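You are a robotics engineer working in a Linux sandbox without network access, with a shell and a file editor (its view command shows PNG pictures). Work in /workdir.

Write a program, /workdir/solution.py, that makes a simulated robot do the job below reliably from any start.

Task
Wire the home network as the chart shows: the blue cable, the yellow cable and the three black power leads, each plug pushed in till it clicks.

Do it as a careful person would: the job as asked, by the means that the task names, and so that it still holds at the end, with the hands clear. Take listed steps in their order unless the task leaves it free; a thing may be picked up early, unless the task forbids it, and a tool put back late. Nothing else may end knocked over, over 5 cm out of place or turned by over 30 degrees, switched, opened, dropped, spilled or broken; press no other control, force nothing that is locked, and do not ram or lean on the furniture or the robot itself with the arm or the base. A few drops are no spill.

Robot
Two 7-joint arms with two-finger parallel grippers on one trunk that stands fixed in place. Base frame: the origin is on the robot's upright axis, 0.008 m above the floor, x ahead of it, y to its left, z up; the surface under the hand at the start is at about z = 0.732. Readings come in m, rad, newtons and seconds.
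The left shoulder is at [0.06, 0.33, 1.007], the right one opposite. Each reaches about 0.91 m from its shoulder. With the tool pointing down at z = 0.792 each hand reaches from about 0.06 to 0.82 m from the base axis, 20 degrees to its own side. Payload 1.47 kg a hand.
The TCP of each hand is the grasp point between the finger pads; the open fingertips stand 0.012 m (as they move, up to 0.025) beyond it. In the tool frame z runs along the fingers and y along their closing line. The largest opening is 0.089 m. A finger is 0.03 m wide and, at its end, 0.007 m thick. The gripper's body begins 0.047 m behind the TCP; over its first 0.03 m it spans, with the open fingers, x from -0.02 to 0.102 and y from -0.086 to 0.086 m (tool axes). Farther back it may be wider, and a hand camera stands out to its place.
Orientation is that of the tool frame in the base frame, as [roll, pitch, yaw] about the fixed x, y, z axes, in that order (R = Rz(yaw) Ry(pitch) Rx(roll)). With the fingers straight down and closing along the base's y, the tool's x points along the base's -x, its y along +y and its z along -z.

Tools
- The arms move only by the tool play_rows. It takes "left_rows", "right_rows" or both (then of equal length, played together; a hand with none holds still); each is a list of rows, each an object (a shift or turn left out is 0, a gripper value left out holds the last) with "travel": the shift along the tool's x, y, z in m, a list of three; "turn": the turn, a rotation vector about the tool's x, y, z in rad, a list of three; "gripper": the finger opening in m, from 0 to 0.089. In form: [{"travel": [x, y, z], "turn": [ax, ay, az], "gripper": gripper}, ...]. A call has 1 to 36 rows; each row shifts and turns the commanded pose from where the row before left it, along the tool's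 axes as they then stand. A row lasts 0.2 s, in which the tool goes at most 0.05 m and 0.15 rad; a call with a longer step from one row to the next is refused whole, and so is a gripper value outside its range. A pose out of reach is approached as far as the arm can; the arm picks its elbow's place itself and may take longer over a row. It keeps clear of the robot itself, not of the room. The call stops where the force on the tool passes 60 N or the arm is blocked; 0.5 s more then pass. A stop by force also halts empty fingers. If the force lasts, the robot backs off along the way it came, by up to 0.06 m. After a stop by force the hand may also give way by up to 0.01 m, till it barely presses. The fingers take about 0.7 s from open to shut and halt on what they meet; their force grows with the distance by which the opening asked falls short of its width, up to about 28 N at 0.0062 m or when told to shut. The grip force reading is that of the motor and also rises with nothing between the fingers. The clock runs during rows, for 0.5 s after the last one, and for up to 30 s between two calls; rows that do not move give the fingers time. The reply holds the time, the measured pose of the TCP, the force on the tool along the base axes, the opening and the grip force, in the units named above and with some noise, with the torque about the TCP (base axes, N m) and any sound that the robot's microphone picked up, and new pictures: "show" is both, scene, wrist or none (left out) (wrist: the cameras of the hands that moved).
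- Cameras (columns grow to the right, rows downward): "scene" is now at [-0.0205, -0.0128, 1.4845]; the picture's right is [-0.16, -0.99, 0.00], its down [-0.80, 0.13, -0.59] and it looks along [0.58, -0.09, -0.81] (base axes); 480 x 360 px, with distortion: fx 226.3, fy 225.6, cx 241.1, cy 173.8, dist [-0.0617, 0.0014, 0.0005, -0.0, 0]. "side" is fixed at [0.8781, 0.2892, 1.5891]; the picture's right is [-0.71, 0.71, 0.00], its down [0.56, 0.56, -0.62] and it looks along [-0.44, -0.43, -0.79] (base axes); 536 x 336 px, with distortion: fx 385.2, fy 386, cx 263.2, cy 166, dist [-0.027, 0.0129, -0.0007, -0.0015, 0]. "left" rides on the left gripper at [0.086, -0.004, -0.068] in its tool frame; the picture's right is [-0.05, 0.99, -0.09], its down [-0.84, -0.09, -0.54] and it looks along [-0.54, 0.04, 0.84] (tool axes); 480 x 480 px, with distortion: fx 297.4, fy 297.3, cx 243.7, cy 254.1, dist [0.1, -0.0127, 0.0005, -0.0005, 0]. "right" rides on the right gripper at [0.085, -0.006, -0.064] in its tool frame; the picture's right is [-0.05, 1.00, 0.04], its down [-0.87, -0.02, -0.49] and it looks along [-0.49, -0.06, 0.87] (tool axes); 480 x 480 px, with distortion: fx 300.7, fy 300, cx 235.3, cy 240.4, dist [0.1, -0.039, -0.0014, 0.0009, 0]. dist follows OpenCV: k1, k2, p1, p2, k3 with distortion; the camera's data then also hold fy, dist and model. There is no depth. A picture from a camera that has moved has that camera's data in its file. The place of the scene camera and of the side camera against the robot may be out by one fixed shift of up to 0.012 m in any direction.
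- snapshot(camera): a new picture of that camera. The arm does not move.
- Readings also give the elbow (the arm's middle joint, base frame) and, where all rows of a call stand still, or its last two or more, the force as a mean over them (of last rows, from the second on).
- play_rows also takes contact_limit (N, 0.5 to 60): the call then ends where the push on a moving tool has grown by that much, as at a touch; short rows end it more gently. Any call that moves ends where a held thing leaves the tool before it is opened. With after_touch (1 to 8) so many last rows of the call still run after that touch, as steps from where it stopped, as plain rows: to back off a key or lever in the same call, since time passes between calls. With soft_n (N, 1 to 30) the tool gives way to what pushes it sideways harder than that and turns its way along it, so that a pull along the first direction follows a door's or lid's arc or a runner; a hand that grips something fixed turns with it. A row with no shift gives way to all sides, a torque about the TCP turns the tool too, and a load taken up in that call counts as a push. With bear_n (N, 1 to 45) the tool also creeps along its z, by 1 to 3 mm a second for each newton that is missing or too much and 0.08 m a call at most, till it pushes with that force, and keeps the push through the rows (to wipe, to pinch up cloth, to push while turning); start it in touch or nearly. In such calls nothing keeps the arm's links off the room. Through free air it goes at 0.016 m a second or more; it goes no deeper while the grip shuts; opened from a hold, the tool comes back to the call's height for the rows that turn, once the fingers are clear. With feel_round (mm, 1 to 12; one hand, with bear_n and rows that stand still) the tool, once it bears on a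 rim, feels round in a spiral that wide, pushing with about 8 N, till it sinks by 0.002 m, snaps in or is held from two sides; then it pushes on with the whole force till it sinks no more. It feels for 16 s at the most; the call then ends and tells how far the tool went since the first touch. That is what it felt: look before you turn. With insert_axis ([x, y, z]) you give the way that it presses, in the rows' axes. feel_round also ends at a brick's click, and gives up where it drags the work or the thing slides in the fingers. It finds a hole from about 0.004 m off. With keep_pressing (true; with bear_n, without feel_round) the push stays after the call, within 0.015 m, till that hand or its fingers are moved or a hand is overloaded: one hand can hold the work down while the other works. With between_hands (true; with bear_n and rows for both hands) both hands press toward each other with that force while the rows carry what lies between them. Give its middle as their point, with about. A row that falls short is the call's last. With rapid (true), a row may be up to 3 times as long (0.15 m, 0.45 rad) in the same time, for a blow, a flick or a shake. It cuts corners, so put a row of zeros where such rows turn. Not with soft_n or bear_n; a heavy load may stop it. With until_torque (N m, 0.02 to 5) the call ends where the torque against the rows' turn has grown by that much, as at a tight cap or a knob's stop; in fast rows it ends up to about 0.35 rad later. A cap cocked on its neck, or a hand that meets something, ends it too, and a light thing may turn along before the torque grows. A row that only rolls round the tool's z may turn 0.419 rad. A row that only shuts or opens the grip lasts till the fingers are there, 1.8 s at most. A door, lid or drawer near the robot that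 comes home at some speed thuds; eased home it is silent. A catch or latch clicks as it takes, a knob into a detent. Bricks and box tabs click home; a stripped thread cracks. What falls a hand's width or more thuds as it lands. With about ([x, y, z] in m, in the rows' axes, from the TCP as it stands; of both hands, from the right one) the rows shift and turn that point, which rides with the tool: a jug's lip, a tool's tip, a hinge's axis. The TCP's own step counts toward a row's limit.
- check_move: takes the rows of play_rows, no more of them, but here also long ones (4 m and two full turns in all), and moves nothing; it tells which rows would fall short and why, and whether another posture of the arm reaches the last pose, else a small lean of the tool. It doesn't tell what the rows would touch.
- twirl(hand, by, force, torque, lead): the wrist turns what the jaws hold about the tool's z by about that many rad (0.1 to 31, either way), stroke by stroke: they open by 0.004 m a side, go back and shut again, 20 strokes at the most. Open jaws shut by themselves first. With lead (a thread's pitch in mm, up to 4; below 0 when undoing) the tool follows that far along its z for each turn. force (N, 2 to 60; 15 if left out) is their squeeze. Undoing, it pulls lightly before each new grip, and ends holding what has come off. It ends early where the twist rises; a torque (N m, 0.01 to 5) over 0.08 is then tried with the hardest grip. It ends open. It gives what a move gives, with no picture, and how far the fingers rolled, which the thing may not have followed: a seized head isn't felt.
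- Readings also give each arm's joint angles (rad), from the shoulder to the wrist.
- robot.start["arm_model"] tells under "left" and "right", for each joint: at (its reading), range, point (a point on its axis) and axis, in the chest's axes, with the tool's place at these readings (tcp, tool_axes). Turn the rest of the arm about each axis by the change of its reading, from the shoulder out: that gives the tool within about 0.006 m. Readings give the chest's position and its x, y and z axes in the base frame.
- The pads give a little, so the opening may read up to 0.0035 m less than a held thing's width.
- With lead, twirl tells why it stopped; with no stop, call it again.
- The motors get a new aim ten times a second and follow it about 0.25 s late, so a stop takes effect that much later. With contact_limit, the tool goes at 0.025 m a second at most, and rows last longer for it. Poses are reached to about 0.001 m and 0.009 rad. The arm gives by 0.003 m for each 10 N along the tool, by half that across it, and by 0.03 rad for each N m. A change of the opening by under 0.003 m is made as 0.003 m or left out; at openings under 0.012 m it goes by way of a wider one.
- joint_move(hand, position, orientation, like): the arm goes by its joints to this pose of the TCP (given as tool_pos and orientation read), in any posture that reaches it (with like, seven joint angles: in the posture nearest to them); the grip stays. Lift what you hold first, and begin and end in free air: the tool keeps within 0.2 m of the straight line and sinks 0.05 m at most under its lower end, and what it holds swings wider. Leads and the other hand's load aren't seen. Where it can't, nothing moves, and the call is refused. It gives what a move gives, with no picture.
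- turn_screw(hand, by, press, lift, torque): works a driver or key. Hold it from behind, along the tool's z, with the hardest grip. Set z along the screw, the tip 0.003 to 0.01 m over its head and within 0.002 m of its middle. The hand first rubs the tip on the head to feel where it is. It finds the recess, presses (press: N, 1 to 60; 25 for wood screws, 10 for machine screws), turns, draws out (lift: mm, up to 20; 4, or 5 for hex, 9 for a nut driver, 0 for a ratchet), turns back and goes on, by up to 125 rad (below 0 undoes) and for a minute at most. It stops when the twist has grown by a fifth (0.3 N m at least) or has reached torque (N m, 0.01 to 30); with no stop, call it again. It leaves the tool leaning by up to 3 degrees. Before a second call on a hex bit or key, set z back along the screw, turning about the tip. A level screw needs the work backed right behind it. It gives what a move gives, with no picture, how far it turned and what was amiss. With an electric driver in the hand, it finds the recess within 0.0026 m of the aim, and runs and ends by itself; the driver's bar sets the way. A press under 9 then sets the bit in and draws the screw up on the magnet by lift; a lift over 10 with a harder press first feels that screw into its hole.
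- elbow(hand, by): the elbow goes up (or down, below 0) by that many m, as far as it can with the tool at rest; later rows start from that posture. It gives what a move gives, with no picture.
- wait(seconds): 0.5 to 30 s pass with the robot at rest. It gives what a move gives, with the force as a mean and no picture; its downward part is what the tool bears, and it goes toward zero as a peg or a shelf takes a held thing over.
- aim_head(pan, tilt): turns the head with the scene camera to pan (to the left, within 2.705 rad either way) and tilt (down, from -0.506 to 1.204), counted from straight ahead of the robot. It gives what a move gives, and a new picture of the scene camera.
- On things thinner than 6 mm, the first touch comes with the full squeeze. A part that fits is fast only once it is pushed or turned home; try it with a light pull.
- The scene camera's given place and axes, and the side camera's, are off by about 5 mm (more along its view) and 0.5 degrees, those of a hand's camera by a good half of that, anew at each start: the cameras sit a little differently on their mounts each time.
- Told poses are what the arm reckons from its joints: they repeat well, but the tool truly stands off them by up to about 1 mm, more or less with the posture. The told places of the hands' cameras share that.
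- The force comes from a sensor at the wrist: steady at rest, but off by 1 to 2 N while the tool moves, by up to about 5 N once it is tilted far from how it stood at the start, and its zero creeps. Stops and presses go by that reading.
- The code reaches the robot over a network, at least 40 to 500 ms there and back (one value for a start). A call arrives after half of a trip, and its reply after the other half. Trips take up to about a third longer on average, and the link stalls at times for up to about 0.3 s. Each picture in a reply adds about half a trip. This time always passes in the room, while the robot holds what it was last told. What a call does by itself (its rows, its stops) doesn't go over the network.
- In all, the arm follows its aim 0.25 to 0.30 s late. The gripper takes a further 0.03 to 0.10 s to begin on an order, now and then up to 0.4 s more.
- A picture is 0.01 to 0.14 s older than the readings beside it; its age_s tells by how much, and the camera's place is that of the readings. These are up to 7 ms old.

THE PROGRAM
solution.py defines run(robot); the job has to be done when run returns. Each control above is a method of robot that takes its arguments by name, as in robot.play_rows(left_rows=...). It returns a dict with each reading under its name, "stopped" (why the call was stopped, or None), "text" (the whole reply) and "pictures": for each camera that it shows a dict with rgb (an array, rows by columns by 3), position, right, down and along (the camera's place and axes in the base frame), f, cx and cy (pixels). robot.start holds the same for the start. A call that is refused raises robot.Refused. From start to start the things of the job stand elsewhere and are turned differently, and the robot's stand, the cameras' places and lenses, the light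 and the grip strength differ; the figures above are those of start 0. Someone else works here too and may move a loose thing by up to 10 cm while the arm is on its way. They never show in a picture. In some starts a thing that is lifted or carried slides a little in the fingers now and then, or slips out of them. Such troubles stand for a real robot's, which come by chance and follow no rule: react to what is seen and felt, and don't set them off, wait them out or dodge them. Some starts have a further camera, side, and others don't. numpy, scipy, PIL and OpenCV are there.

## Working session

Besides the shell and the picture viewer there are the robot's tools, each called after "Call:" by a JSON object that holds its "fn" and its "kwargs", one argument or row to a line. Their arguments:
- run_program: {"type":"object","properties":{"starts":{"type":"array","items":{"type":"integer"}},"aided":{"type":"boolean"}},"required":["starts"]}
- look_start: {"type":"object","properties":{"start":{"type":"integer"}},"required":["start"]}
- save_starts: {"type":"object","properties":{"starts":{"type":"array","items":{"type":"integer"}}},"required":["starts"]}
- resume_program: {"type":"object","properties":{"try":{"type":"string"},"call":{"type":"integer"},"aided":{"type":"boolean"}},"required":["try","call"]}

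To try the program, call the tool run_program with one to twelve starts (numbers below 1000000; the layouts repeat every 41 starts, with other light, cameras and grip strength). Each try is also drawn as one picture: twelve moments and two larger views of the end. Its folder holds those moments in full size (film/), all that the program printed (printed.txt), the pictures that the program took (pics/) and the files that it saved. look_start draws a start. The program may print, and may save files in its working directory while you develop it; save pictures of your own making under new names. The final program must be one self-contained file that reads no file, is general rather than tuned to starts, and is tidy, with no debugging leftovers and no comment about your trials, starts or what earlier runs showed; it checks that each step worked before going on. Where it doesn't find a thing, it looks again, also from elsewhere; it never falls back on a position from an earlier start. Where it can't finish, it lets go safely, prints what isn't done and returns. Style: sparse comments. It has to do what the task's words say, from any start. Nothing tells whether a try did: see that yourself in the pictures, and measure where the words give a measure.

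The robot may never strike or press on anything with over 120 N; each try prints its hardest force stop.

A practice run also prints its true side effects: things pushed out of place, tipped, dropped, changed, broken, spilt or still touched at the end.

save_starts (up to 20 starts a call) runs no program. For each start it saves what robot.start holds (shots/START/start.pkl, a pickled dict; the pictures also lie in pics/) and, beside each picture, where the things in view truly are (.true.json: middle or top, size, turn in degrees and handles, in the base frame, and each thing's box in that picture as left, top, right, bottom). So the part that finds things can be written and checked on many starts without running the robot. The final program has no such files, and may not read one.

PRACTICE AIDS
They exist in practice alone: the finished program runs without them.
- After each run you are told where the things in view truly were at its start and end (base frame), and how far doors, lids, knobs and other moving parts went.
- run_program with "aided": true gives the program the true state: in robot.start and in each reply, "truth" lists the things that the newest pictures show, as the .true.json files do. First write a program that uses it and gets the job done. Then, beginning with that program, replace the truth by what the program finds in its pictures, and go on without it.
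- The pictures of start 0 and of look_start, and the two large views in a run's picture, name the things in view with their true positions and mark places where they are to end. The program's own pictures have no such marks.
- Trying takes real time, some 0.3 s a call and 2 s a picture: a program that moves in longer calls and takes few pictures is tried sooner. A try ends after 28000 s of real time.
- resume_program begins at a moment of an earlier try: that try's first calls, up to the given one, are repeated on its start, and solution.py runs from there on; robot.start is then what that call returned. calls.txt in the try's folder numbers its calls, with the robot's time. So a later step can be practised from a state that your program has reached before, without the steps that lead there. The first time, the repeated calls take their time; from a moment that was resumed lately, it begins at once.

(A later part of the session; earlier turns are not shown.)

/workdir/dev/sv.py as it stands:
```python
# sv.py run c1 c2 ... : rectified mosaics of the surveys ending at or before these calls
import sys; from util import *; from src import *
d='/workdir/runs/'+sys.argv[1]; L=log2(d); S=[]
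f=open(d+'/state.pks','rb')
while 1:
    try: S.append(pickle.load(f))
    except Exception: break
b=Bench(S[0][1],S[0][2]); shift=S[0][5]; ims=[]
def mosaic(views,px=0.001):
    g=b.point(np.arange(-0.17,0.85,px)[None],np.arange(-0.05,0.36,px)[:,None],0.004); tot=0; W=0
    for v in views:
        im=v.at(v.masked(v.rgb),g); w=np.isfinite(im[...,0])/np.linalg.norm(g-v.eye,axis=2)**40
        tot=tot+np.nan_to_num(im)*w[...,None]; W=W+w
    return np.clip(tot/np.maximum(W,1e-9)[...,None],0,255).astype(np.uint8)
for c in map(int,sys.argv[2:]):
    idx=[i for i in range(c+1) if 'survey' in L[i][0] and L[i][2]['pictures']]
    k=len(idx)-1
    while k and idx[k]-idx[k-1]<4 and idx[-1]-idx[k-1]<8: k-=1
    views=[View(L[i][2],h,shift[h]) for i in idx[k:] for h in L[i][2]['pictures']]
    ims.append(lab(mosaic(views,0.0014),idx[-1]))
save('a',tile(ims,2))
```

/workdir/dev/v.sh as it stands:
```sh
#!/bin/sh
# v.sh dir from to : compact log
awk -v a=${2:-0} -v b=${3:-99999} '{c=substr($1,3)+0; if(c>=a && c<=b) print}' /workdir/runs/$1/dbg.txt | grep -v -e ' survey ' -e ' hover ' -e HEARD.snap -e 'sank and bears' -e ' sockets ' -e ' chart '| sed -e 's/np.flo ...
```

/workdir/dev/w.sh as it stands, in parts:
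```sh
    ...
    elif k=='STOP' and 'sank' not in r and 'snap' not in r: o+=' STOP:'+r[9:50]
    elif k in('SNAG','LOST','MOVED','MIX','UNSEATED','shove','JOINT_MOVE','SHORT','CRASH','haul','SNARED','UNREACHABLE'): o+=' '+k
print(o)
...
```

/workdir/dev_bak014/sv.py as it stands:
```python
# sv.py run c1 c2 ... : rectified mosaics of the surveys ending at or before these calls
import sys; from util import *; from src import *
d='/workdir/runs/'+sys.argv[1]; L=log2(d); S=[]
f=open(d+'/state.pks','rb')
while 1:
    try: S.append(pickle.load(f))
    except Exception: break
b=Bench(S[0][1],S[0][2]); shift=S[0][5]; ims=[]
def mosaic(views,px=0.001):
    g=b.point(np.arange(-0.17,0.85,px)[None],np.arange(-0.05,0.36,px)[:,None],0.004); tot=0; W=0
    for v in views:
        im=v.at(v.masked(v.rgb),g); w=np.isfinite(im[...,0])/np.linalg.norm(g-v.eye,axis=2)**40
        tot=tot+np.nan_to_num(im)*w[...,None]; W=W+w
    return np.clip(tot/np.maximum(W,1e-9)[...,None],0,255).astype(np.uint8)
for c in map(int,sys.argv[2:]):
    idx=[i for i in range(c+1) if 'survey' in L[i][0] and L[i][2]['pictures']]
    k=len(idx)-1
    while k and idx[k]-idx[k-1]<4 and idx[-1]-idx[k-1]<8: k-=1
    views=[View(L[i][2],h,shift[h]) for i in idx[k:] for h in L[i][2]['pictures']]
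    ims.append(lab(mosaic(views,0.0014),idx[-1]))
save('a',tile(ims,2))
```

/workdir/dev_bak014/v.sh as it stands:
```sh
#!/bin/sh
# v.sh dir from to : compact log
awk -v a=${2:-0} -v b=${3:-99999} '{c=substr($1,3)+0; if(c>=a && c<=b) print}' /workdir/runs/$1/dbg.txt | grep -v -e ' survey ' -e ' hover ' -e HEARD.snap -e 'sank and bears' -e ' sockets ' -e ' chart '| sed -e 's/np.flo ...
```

View /workdir/v/a.png

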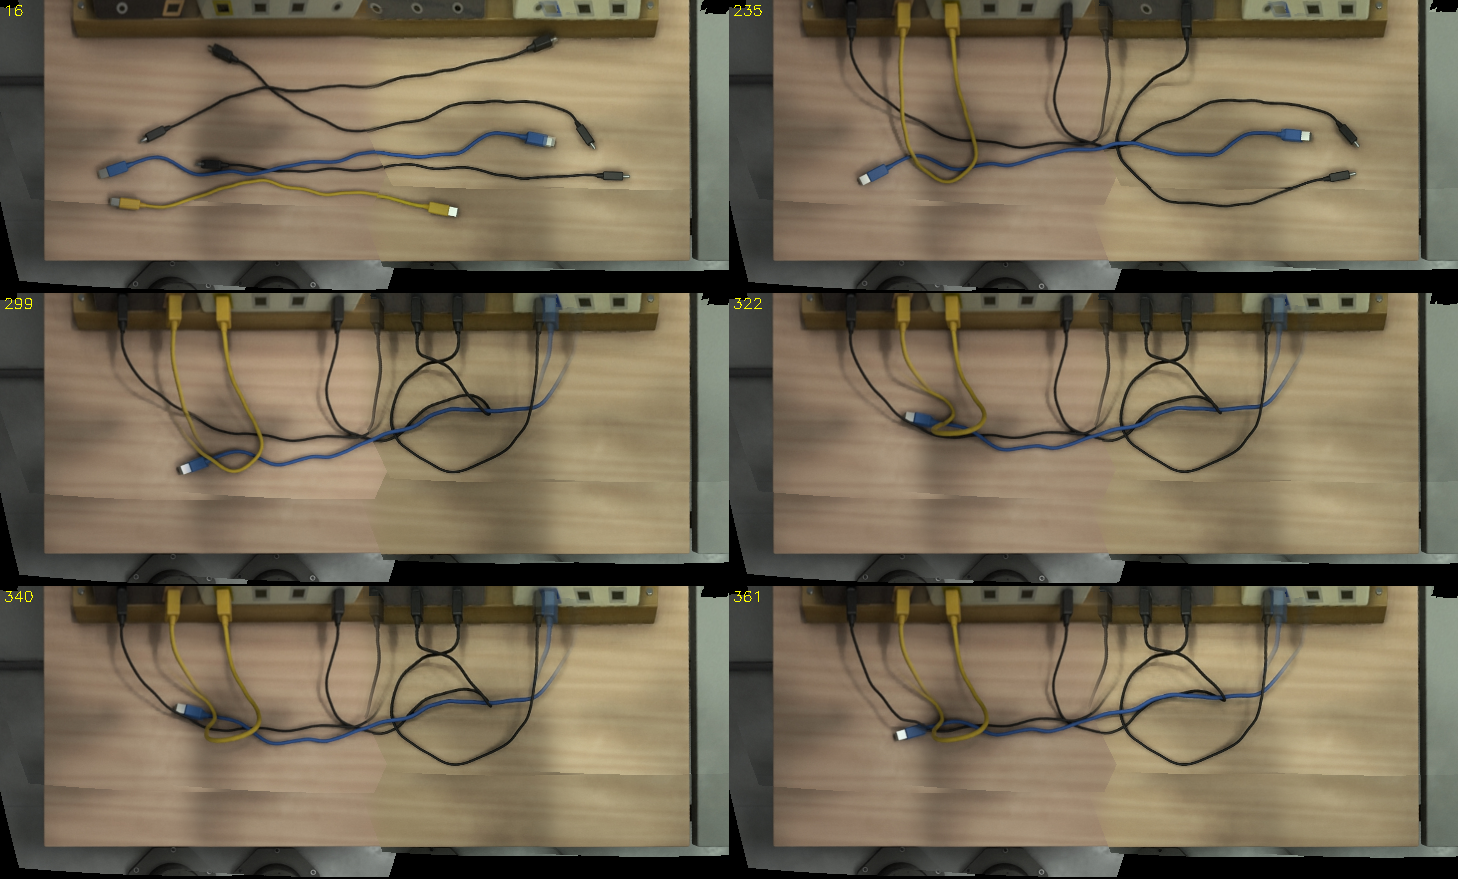

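```bash
cd /workdir/dev; for d in ../runs/01[4568]_* ../runs/021_*; do n=$(basename $d); ./w.sh $n | sed 's/ JOINT_MOVE//g; s/ SHORT//g; s/ERR [-0-9. ]* t[0-9]* //' | grep -E 'SNAG|SNARED|tow|haul|thud|pop' | sed "s/^/$n /" | cut -c1-200; done
```

```text
014_start1 c322 F r a3(705,193,7,-90)->9 g0/.068 tow0.0551/0.2065 short0.0119 spare-1.0000
014_start1 c418 F r a3(704,194,7,-87)->9 g1/.000 tow0.0471/0.0471 pinch0.0029
014_start14 c280 F r a5(424,69,7,-33)->7 g1/.000 STOP:n row 1 (right hand): the held thing left SNAG SNAG lay(465,80,-34 c0.00)
014_start19 c226 F r u9(730,287,7,-70)->10 g1/.018 tow0.0476/1.0476
014_start19 c297 F r u9(698,297,7,-85)->10 g1/.000 tow0.127/0.127
014_start19 c338 F r u9(698,298,7,-85)->10 g1/.000 tow0.127/0.127
014_start19 c379 F r u9(698,298,7,-85)->10 g1/.003 tow0.1269/0.1269
014_start2 c26 F r u9(610,189,6,-67)->10 g1/.000 lay(630,240,3 c0.00) <thud, thud, > haul
014_start2 c44 F r u9(630,240,24,0)!->10 NONE haul
014_start2 c53 F r u9(630,240,24,0)!->10 NONE haul
014_start2 c62 F l l6(18,286,6,86)!->1 NONE haul
014_start2 c70 F l l6(18,286,6,86)!->1 NONE haul
014_start2 c78 F r l7(437,194,6,-59)!->2 NONE haul
014_start2 c87 F r l7(437,194,6,-59)!->2 NONE haul
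014_start2 c96 F l u8(25,249,6,82)!->4 NONE haul
014_start2 c240 F r a3(565,64,7,-108)->7 g0/.001 tow0.1561/0.2774 pinch0.0031
014_start2 c261 F r a3(367,31,7,-29)->7 g0/.009 lay(465,90,-30 c0.00) SNAG SNAG
014_start2 c280 F r a3(363,34,7,-37)->7 g0/.009 lay(465,90,-32 c0.00) SNAG SNAG haul
014_start2 c299 F r u9(630,240,24,0)!->10 NONE haul
014_start2 c308 F r u9(630,240,24,0)!->10 NONE haul
014_start2 c317 F l l6(18,286,6,86)!->1 NONE haul
014_start2 c325 F l l6(18,286,6,86)!->1 NONE haul
014_start2 c333 F r l7(437,194,6,-59)!->2 NONE haul
014_start2 c342 F r l7(437,194,6,-59)!->2 NONE haul
014_start2 c351 F l u8(25,249,6,82)!->4 NONE haul
014_start2 c367 F r a3(361,34,7,-37)->7 g0/.000 tow0.047/0.047 pinch0.0025
014_start2 c388 S r a3(365,20,7,-33)->7 tow0.063/0.0882 pinch0.0025
014_start2 c409 F l a3(254,50,7,-22)->7 g1/.000 p14:9 OK haul
014_start2 c427 F r u9(630,240,24,0)!->10 NONE haul
014_start2 c437 F l l6(18,286,6,86)!->1 NONE haul
014_start2 c445 F r l7(437,194,6,-59)!->2 NONE haul
014_start25 c195 F l l6(29,259,7,118)->1 g1/.131 tow0.0636/0.0636 pinch0.0045
014_start25 c310 F l u8(86,166,7,73)->4 g0/.010 lay(120,230,74 c0.00) SNAG SNAG
014_start25 c328 F l u8(126,176,7,28)->4 g0/.138 tow0.0609/0.0609 pinch0.004
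014_start26 c288 F r a5(424,7,7,109)!->9 tow0.0898/0.0898 pinch0.0032 STOP:n row 3 (right hand): the force on the to <pop> STOP:n row 5 (right hand): the force on the to STOP:n row 3 (right hand): the
014_start26 c366 F r a5(469,21,7,4)->9 g1/.000 tow0.0471/0.0471 pinch0.0035
014_start26 c386 F r a5(475,28,7,19)->9 g1/.000 tow0.0469/0.0469 pinch0.0029
014_start3 c231 S l a0(213,15,7,59)->8 tow0.091/0.091 pinch0.0
014_start3 c249 S l a0(213,14,7,59)->8 tow0.1505/0.1505 pinch0.003 MIX
014_start3 c368 F r l7(386,239,7,-97)->2 g1/.182 tow0.0709/0.1369 pinch0.0044
014_start32 c257 F r l7(391,238,7,-88)->2 g1/.167 tow0.079/0.079 pinch0.0043
014_start40 c178 F r u9(698,185,7,-84)!->10 g1/.000 short0.0005 spare-0.0022 lay(690,240,-5 c0.00) SNAG SNAG
014_start40 c239 F r u9(786,289,7,-77)->10 g1/.000 tow0.0476/1.0476
014_start40 c263 F l u8(214,208,7,65)->4 g1/.000 p14:12 OK haul pinch0.004 haul pinch0.004 haul pinch0.004 haul pinch0.004
014_start9 c242 F l l6(130,213,7,89)->1 g1/.213 tow0.1193/0.2304 pinch0.0064
015_start0 c207 F l a4(49,77,7,50)->5 g1/.000 p14:1 F:5.3 p46:4 LOST MIX haul MIX haul MIX
015_start0 c274 F l l6(31,227,7,118)->1 g1/.000 p14:6 p46:3 LOST MIX MIX MIX haul MIX
015_start0 c306 S r a4(294,2,18,167)!->5 g1/.000 lay(315,80,-35 c0.02) SNAG SNAG MIX
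015_start0 c328 S r a4(294,-2,18,-5)!->5 g0/.000 lay(315,80,-35 c0.02) SNAG MIX haul
015_start0 c376 F r l7(377,231,7,-95)->2 g1/.016 p14:-1 F:5.0 p46:4 LOST MIX haul
015_start0 c714 F r a3(763,184,7,-57)!->9 g1/.000 lay(750,250,-95 c0.00) MIX MIX haul
015_start0 c832 S l l7(155,16,7,62)->2 tow0.1222/0.1222 pinch0.0035 MIX
015_start0 c853 S r u8(242,-2,7,155)!->4 NONE MIX haul
015_start0 c887 S r u8(242,-4,18,-1)!->4 g0/.000 lay(285,80,-8 c0.01) SNAG SNAG MIX
015_start0 c909 S r u8(241,0,7,155)!->4 g0/.000 short0.0006 spare0.0026 lay(285,80,-9 c0.01) SNAG MIX
015_start10 c58 S l a2(136,10,7,82)->5 tow0.0947/1.1016 short0.0105 spare-1.0000
015_start10 c140 F l a2(136,11,7,82)->5 tow0.1028/1.1028 short0.0103 spare-1.0000
015_start18 c46 F r a5(534,65,7,58)!->6 g1/.141 tow0.055/1.0801 p14:2 p28:7 OK
015_start19 c148 F r l7(422,173,7,-108)->2 g1/.060 p14:-0 F:4.0 p28:4 p46:4 F:4.3 p28:4 p46:5 F:4.0 p28:5 p46:5 lay(195,80,0 c0.00) haul
015_start19 c364 F l l7(214,249,7,75)->2 g1/.007 tow0.0469/0.0491 pinch0.0043
015_start19 c455 F l l7(206,241,7,68)->2 g1/.000 tow0.047/0.0993 pinch0.0043
015_start2 c58 F r u9(620,189,7,-74)->10 g1/.000 tow0.0476/0.0476 pinch0.0045
015_start2 c109 F r u9(600,104,7,-78)->10 g1/.058 tow0.0556/0.2052 pinch0.0039
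015_start2 c179 F l l6(14,298,7,94)->1 g1/.000 short0.0009 spare-0.0127 END lay(15,210,95 c0.00) SNARED SNARED SNARED
015_start2 c249 F l l6(-1,212,7,94)->1 g1/.005 tow0.0476/0.0476 pinch0.0045
015_start2 c300 F l l6(-47,116,7,90)->1 g1/.005 tow0.0476/0.0476 pinch0.0045
015_start2 c384 F r l7(423,168,7,-85)->2 g1/.003 tow0.0476/0.0476 pinch0.0045
015_start2 c454 F r l7(420,241,7,-100)!->2 g1/.000 tow0.0476/0.1289 pinch0.0045
015_start2 c584 F l u8(5,220,7,94)!->4 g1/.000 tow0.0476/0.0476 pinch0.0039
015_start2 c635 F l u8(38,172,7,94)!->4 g0/.085 tow0.2466/0.436 pinch0.0073
015_start2 c698 F l a4(26,135,7,90)->5 g0/.196 tow0.047/0.047 pinch0.0028
015_start2 c841 F r u9(704,154,7,-63)!->10 g1/.000 tow0.0476/0.0476 pinch0.0039
015_start29 c141 F l l6(73,246,7,68)->1 g0/.131 tow0.0475/0.3318 pinch0.0058
015_start37 c144 F l a0(19,198,7,91)->0 g1/.000 SNAG SNAG lay(0,90,0 c0.00) SNAG
015_start37 c198 F l l7(427,183,7,-121)->2 g1/.011 SNAG p14:7 p28:8 p46:12 OK
015_start40 c265 F l u8(112,168,7,95)!->4 g1/.183 tow0.0634/0.2248 pinch0.0044
015_start40 c328 F r u9(746,132,7,-77)->10 g1/.000 tow0.0476/0.0476 pinch0.0044
015_start40 c394 F r u9(748,217,7,-96)->10 g1/.000 tow0.1593/0.1593 pinch0.0044
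015_start40 c446 F r u9(724,176,7,-114)->10 g1/.000 tow0.0476/0.0476 pinch0.0044
015_start9 c195 F l l6(131,213,7,89)->1 g1/.191 tow0.0955/0.2359 p14:11 OK
015_start9 c295 F r u9(545,277,7,-109)->10 g1/.000 p14:5 p28:16 OK SNARED
016_start0 c108 S r a3(365,15,7,47)->6 tow0.0985/0.0985 pinch0.0024
016_start0 c213 F r a2(167,126,7,69)->8 g1/.145 tow0.1094/0.1905 pinch0.0
016_start15 c289 F l u8(95,159,7,77)->4 g1/.170 tow0.1034/0.1034 pinch0.0032
016_start15 c336 F l u8(126,66,7,81)->4 g1/.000 tow0.0556/0.0556 pinch0.004
016_start16 c36 S r a3(606,19,7,-94)->6 NONE MIX MIX MIX haul
016_start16 c45 F r a3(606,19,7,-94)->6 NONE MIX MIX MIX haul
016_start16 c247 F l a1(56,266,7,-75)!->6 NONE MIX MIX MIX haul
016_start16 c490 F l a2(259,266,7,-165)!->8 g1/.000 PAIRS6 lay(300,240,-108 c0.01) SNAG SNAG
016_start16 c579 F l a0(170,142,7,-57)!->0 g1/.093 short0.0007 spare-0.0091 haul
016_start21 c208 F r a1(607,152,7,-114)->7 g1/.139 tow0.047/0.047 pinch0.0028
016_start22 c193 F r l7(392,190,7,-80)->2 g1/.157 tow0.0875/0.1426 pinch0.0045
016_start22 c215 F r l7(425,131,7,-91)->2 g1/.013 SNAG SNAG lay(360,230,-93 c0.00)
016_start22 c238 F r l7(361,230,7,-84)->2 g1/.066 SNAG SNAG lay(210,90,-53 c0.00)
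016_start22 c318 F r u9(556,217,7,-102)->10 g1/.000 p14:8 p28:16 OK SNARED
016_start22 c340 F l u8(104,179,7,84)->4 g0/.008 lay(120,230,50 c0.00) <thud>
016_start40 c130 F l l6(28,272,7,136)->1 g1/.039 p14:-0 F:5.3 p28:16 <thud, thud, > lay(-15,240,103 c0.00)
016_start40 c179 F l l6(-26,247,7,106)->1 g1/.023 p14:1 F:2.7 p28:5 p46:16 lay(-30,200,100 c0.00) <thud, thud> haul
016_start40 c208 F l l6(-29,199,10,105)!->1 NONE haul
016_start40 c217 F r l7(381,299,7,-99)!->2 NONE haul
016_start40 c256 F r a3(572,249,7,-99)->9 g1/.000 p14:4 p28:9 OK haul
016_start40 c277 F r u9(709,192,7,-99)!->10 NONE haul
016_start40 c286 F r u9(709,192,7,-99)!->10 NONE haul
016_start40 c295 F l u8(126,294,7,110)!->4 NONE haul
016_start40 c303 F l u8(126,294,7,110)!->4 NONE haul
016_start40 c311 F l l6(-29,199,10,105)!->1 NONE haul
016_start40 c319 F r l7(381,299,7,-99)!->2 NONE haul
016_start40 c328 F r u9(709,192,7,-99)!->10 NONE haul
016_start40 c337 F l u8(126,294,7,110)!->4 NONE haul
016_start40 c345 F l l6(-29,199,10,105)!->1 NONE haul
016_start40 c353 F l l6(-29,199,10,105)!->1 NONE haul
016_start40 c361 F r l7(381,299,7,-99)!->2 NONE haul
016_start40 c370 F r u9(709,192,7,-99)!->10 NONE haul
016_start40 c379 F l u8(126,294,7,110)!->4 NONE haul
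016_start40 c387 F l l6(-29,199,10,105)!->1 NONE haul
016_start40 c395 F r l7(381,299,7,-99)!->2 NONE haul
016_start40 c404 F r l7(381,299,7,-99)!->2 NONE haul
016_start40 c413 F r u9(709,192,7,-99)!->10 NONE haul
016_start40 c422 F r u9(709,192,7,-99)!->10 NONE haul
016_start40 c431 F l u8(126,294,7,110)!->4 NONE haul
016_start7 c378 F l u8(89,151,7,79)->4 g1/.074 short0.0035 spare0.0001 SNAG SNAG lay(150,110,13 c0.00) <thud>
016_start7 c401 F l u8(134,128,7,68)->4 g1/.015 SNAG SNAG lay(240,90,22 c0.01) SNAG SNAG
016_start7 c428 F l u8(186,84,7,42)->4 g1/.051 p14:8 p28:9 p46:13 OK SNARED
018_start16 c110 S r a5(413,10,7,66)->9 tow0.0815/0.0815 pinch0.0029
018_start16 c323 F r l7(414,209,7,-98)->2 g0/.000 short0.0007 spare-0.0009 END lay(360,250,-98 c0.00) STOP:n row 3 (right hand): the held thing left SNAG LOST
018_start16 c341 F r l7(403,211,7,-98)->2 g0/.000 short0.0003 spare-0.0009 END lay(435,100,-69 c0.00) STOP:n row 2 (right hand): the held thing left SNAG LOST
018_start19 c359 F r a3(462,145,7,-77)->7 g1/.073 STOP:n row 4 (right hand): the held thing left SNAG p14:0 F12:5 R9:5 B16:5 B21:5 R13:6 B27:6 p46:14 lay(465,100,-74 c0.00)
018_start23 c110 S l l6(-130,239,7,113)!->1 g0/.000 tow0.0875/0.0875 pinch0.0045
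018_start23 c251 S l l7(285,122,7,-88)->2 g0/.000 lay(435,190,-77 c0.00) SNAG
018_start32 c46 S r a5(572,18,7,-81)->7 g0/.008 END lay(615,150,-86 c0.00) SNAG SNAG <thud> MIX
018_start40 c308 F r l7(347,250,7,-111)->2 g1/.131 tow0.0476/0.0476 pinch0.004
021_start112 c299 F l u8(104,189,7,111)->4 g1/.045 short0.0032 spare0.0002 SNAG SNAG lay(120,80,37 c0.00)
021_start112 c322 F l u8(99,128,7,81)->4 g1/.135 tow0.0937/0.1829 pinch0.0
021_start112 c340 F l u8(100,127,7,81)->4 g0/.042 lay(105,190,84 c0.00) SNAG SNAG
021_start113 c177 F l l7(405,200,7,-91)->2 g0/.000 short0.0005 spare-0.0011 END lay(360,250,-88 c0.00) STOP:n row 1 (left hand): the held thing left  SNAG LOST
021_start115 c274 F l u8(142,281,7,87)->4 g1/.000 <thud> STOP:n row 6 (left hand): the held thing left  SNAG LOST
021_start120 c196 F r l7(408,126,7,-71)->2 g1/.000 SNAG SNAG lay(210,90,-20 c0.00) MIX
021_start120 c218 F l l7(214,85,7,-11)->2 g1/.082 SNAG SNAG lay(165,80,-11 c0.00) SNAG SNAG
021_start120 c246 F l l7(227,81,7,-14)->2 g0/.029 lay(165,80,-12 c0.00) SNAG SNAG
021_start120 c286 S r a1(543,198,7,-93)->7 g0/.000 END PAIRS2 lay(720,190,-96 c0.00) SNAG SNAG
021_start121 c175 F l a0(22,116,7,31)->0 g1/.000 p14:9 OK haul
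021_start121 c195 F l l6(56,229,7,95)!->1 NONE haul
021_start121 c312 F r u9(549,261,7,-95)->10 g1/.000 p14:10 OK haul pinch0.0041 haul pinch0.0037 haul pinch0.0041 haul
021_start121 c438 F l l6(242,218,7,-103)->1 g1/.000 short0.0006 spare-0.0017 lay(255,180,-101 c0.00) haul
021_start121 c520 F r l6(284,179,7,-84)->1 g0/.000 short0.0008 spare-0.0009 END lay(285,220,-84 c0.00) haul haul
```

```bash
cd /workdir/dev; python3 sv.py 021_start121 28 53 72 92 113 175 195 230 251 270
```

```text
(no output)
```

View /workdir/v/a.png

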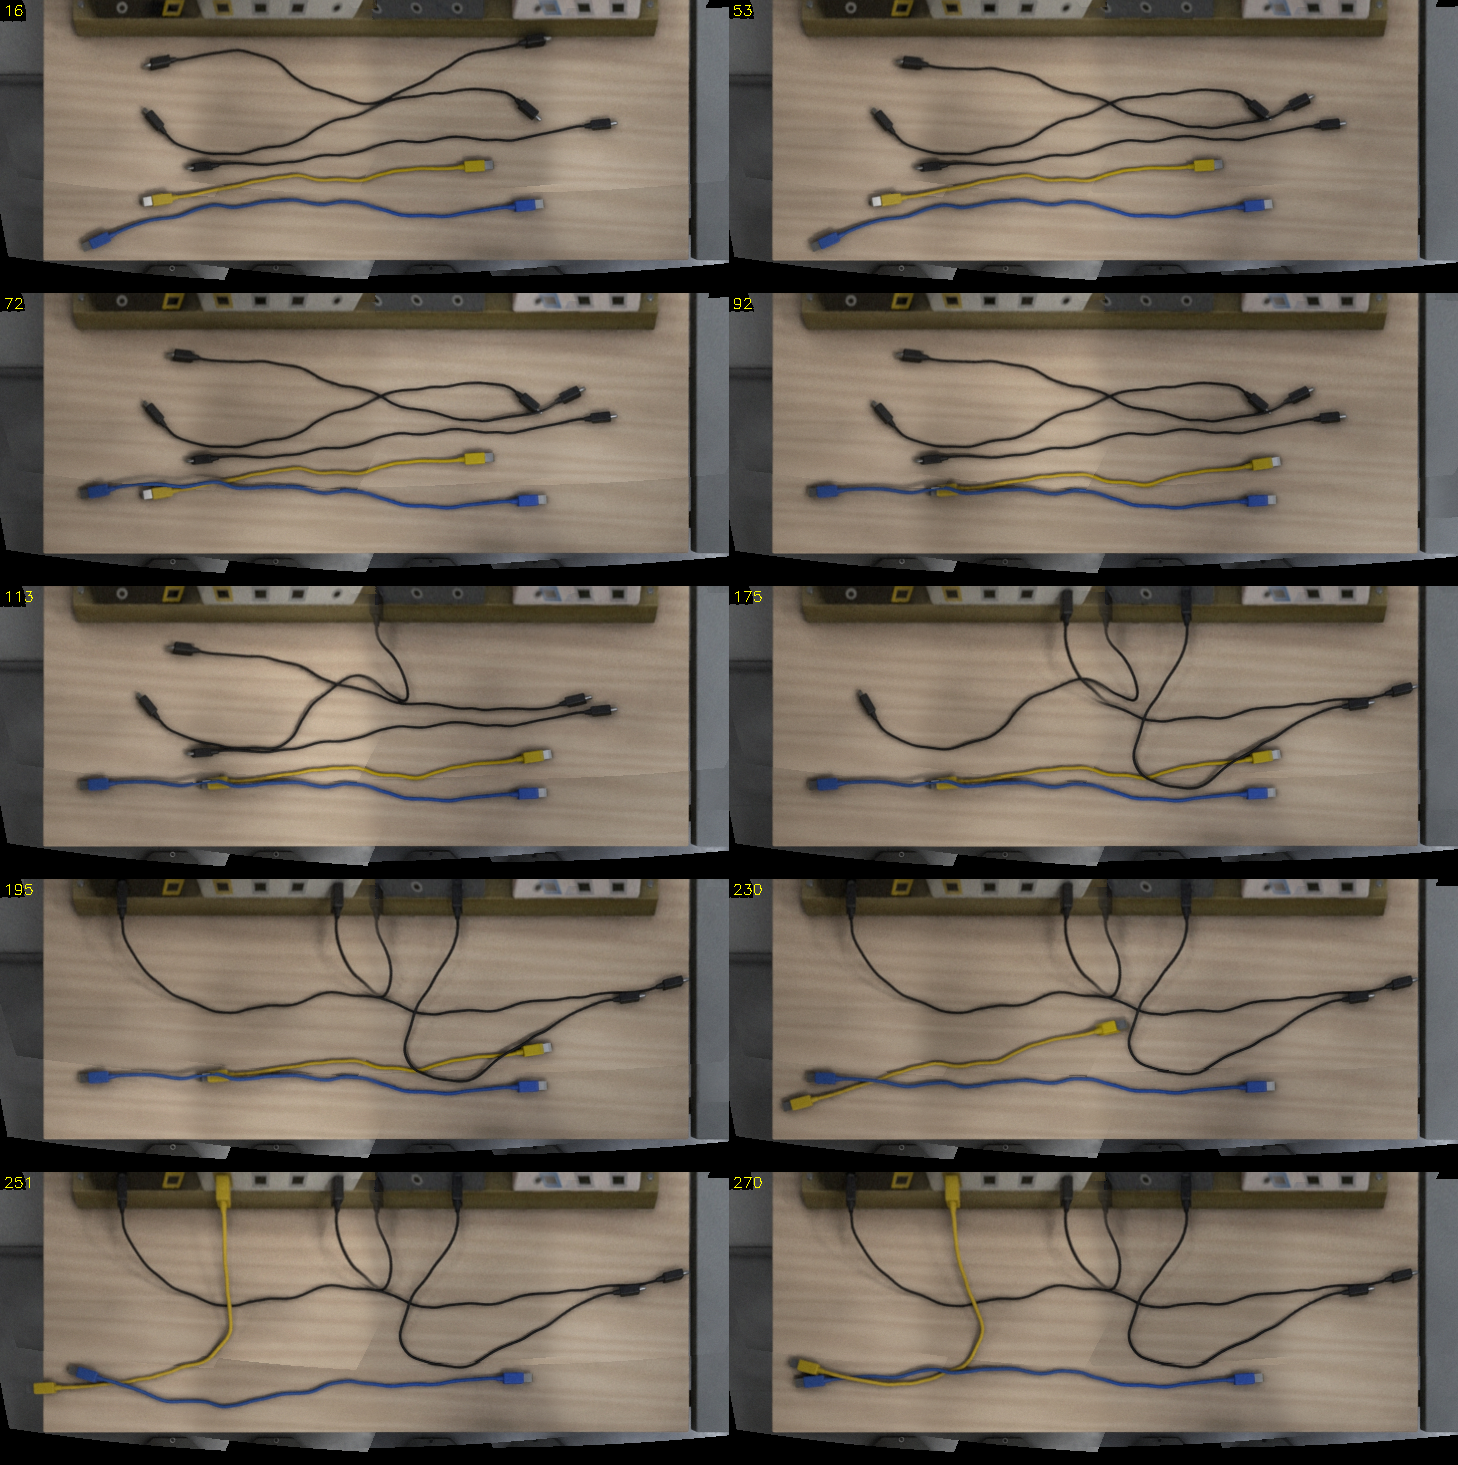

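```bash
cd /workdir/dev; sh v.sh 021_start121 312 420 | cut -c1-150; grep -E 'survey (yellow|blue)' ../runs/021_start121/dbg.txt | cut -c1-170 | sed -n '7,8p;27,44p'; python3 sv.py 021_start121 312 335 357 379 401 540
```

```text
[c312 t753] FETCH right u9(549,261,7,-95 m0.90) socket 10 tries 1 
[c316 t760] inspect u9(548,261,6,-95 m0.88 e -1.4 0.4 -0.4 0 t90) raw 4.5 [-0. 0.12]
[c317 t762] elbow right -0.0351 -0.0061 [-0.944 0.785 1.271 1.913 -0.716 1.302 -2.543]
[c317 t762] grasp [-1.625 0.04 0. ] cost -0.56 ready 1 blocked 0.000 width 0.015
[c321 t771] pick short 0.0014 spare -0.0002 [-0.4 0.3 0.4] 28.3
[c324 t786] before u9(614,33,43,0 m0.88 ERR -4.4 1.9 1.7 0 t91) tip [ 0.2 4.2 -0.2] rot [0 0 0] F [0 1 0] w 15.2 true [ 1 28 -1] 1 0 slip -9
[c325 t789] push 14 depth 10.3 tip [ 0.1 -10.3 1.3] rot [0 0 0] F [0 3 2] w 15.2 true [ 1 13 1] 1 0 slip -10
[c325 t789] SEATED 10
[c333 t803] haul blue [0.598 0.296 0.003] 0.5
[c337 t811] cord [0.601 0.292 0.012] 0.0799 0.9225
[c342 t824] pinch 0.0041 0.0009 [-0.2 0.1 -0.2]
[c353 t870] haul blue [0.586 0.296 0.003] 0.5
[c357 t878] cord [0.591 0.291 0.016] 0.058 0.6941
[c362 t890] pinch 0.0037 0.0007 [-0.5 -0.1 -0.5]
[c373 t937] haul yellow [0.158 0.296 0.003] 0.5
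[c376 t942] cord [0.161 0.298 0.012] 0.1512 0.9024
[c381 t951] pinch 0.0041 0.0009 [-0.1 -0.1 -0.4]
[c392 t996] haul blue [0.572 0.296 0.003] 0.5
[c396 t1004] cord [0.577 0.291 0.002] 0.231 0.3315
[c401 t1015] FETCH left l6(157,276,7,-151 m0.85 ERR -0.9 -1.3 -0.9 20 t90) socket 1 tries 10 
[c404 t1020] inspect l6(158,276,6,-151 m0.75 ERR -1.3 -0.3 -1.4 21 t90) raw 5.5 [-0. -0.06]
[c405 t1021] elbow left -0.0391 -0.003 [-0.625 0.803 1.286 1.887 -0.663 1.272 -2.194]
[c405 t1021] grasp [ 0.526 -0.04 -0. ] cost -0.56 ready 1 blocked 0.000 width 0.015
[c409 t1029] pick short 0.0010 spare -0.0017 [ 0. -0.2 -0.3] 27.8
[c410 t1031] lay down 0.21 0.25 -1.8665 crowd 0.0
[c420 t1056] FETCH left l6(210,250,7,-125 m0.87) socket 1 tries 11 
[c92 t203 r233] survey yellow [0.88 0.2 ] ['l6(56,229,7,95 m0.00 ERR 78.8 -4.0 0.1 0 t90)', 'l7(574,189,7,-80 m0.88)']
[c92 t203 r234] survey blue [0.96 0.89 0.26] ['u8(-32,227,7,95 m0.96)', 'u9(567,240,7,-88 m0.89)']
[c270 t650 r862] survey yellow [0.94 0.27] ['l6(-57,224,7,76 m0.94)']
[c270 t650 r862] survey blue [0.97 0.89 0.35] ['u8(-51,242,7,95 m0.97)', 'u9(549,239,7,-88 m0.89)']
[c292 t705 r931] survey yellow [0.93 0.27] ['l6(-57,224,7,76 m0.93)']
[c292 t705 r931] survey blue [0.97 0.91 0.33] ['u8(-50,242,7,95 m0.97)', 'u9(549,240,7,-88 m0.91)']
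[c312 t753 r983] survey yellow [0.93 0.28] ['l6(-57,224,7,76 m0.93)']
[c312 t753 r983] survey blue [0.97 0.9 ] ['u8(-51,242,7,95 m0.97)', 'u9(549,261,7,-95 m0.90)']
[c333 t803 r1051] survey yellow [] ['l6(-57,224,7,76 m0.00 ERR -204.8 213.4 -36.9 75 t91)']
[c333 t803 r1051] survey blue [] ['u8(-51,242,7,95 m0.00 ERR -227.4 667.1 -36.9 95 t91)']
[c353 t870 r1137] survey yellow [] ['l6(-57,224,7,76 m0.00 ERR -204.8 213.4 -36.9 75 t91)']
[c353 t870 r1137] survey blue [] ['u8(-51,242,7,95 m0.00 ERR -238.0 663.0 -36.9 96 t91)']
[c373 t937 r1235] survey yellow [] ['l6(-57,224,7,76 m0.00 ERR -204.8 213.4 -36.9 75 t91)']
[c373 t937 r1235] survey blue [] ['u8(-51,242,7,95 m0.00 ERR -478.0 -431.5 265.1 -122 t1)']
[c391 t993 r1318] survey yellow [0.87] ['l6(157,277,7,-151 m0.87 ERR -0.4 -1.1 -0.9 21 t90)']
[c392 t996 r1320] survey blue [] ['u8(-51,242,7,95 m0.00 ERR -478.0 -431.5 265.1 -122 t1)']
[c400 t1012 r1335] survey yellow [0.85] ['l6(157,276,7,-151 m0.85 ERR -0.9 -1.3 -0.9 20 t90)']
[c401 t1015 r1338] survey blue [] ['u8(-51,242,7,95 m0.00 ERR -478.0 -431.5 265.1 -122 t1)']
[c419 t1053 r1378] survey yellow [0.87] ['l6(210,250,7,-125 m0.87)']
[c420 t1056 r1380] survey blue [] ['u8(-51,242,7,95 m0.00 ERR -478.0 -431.5 265.1 -122 t1)']
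```

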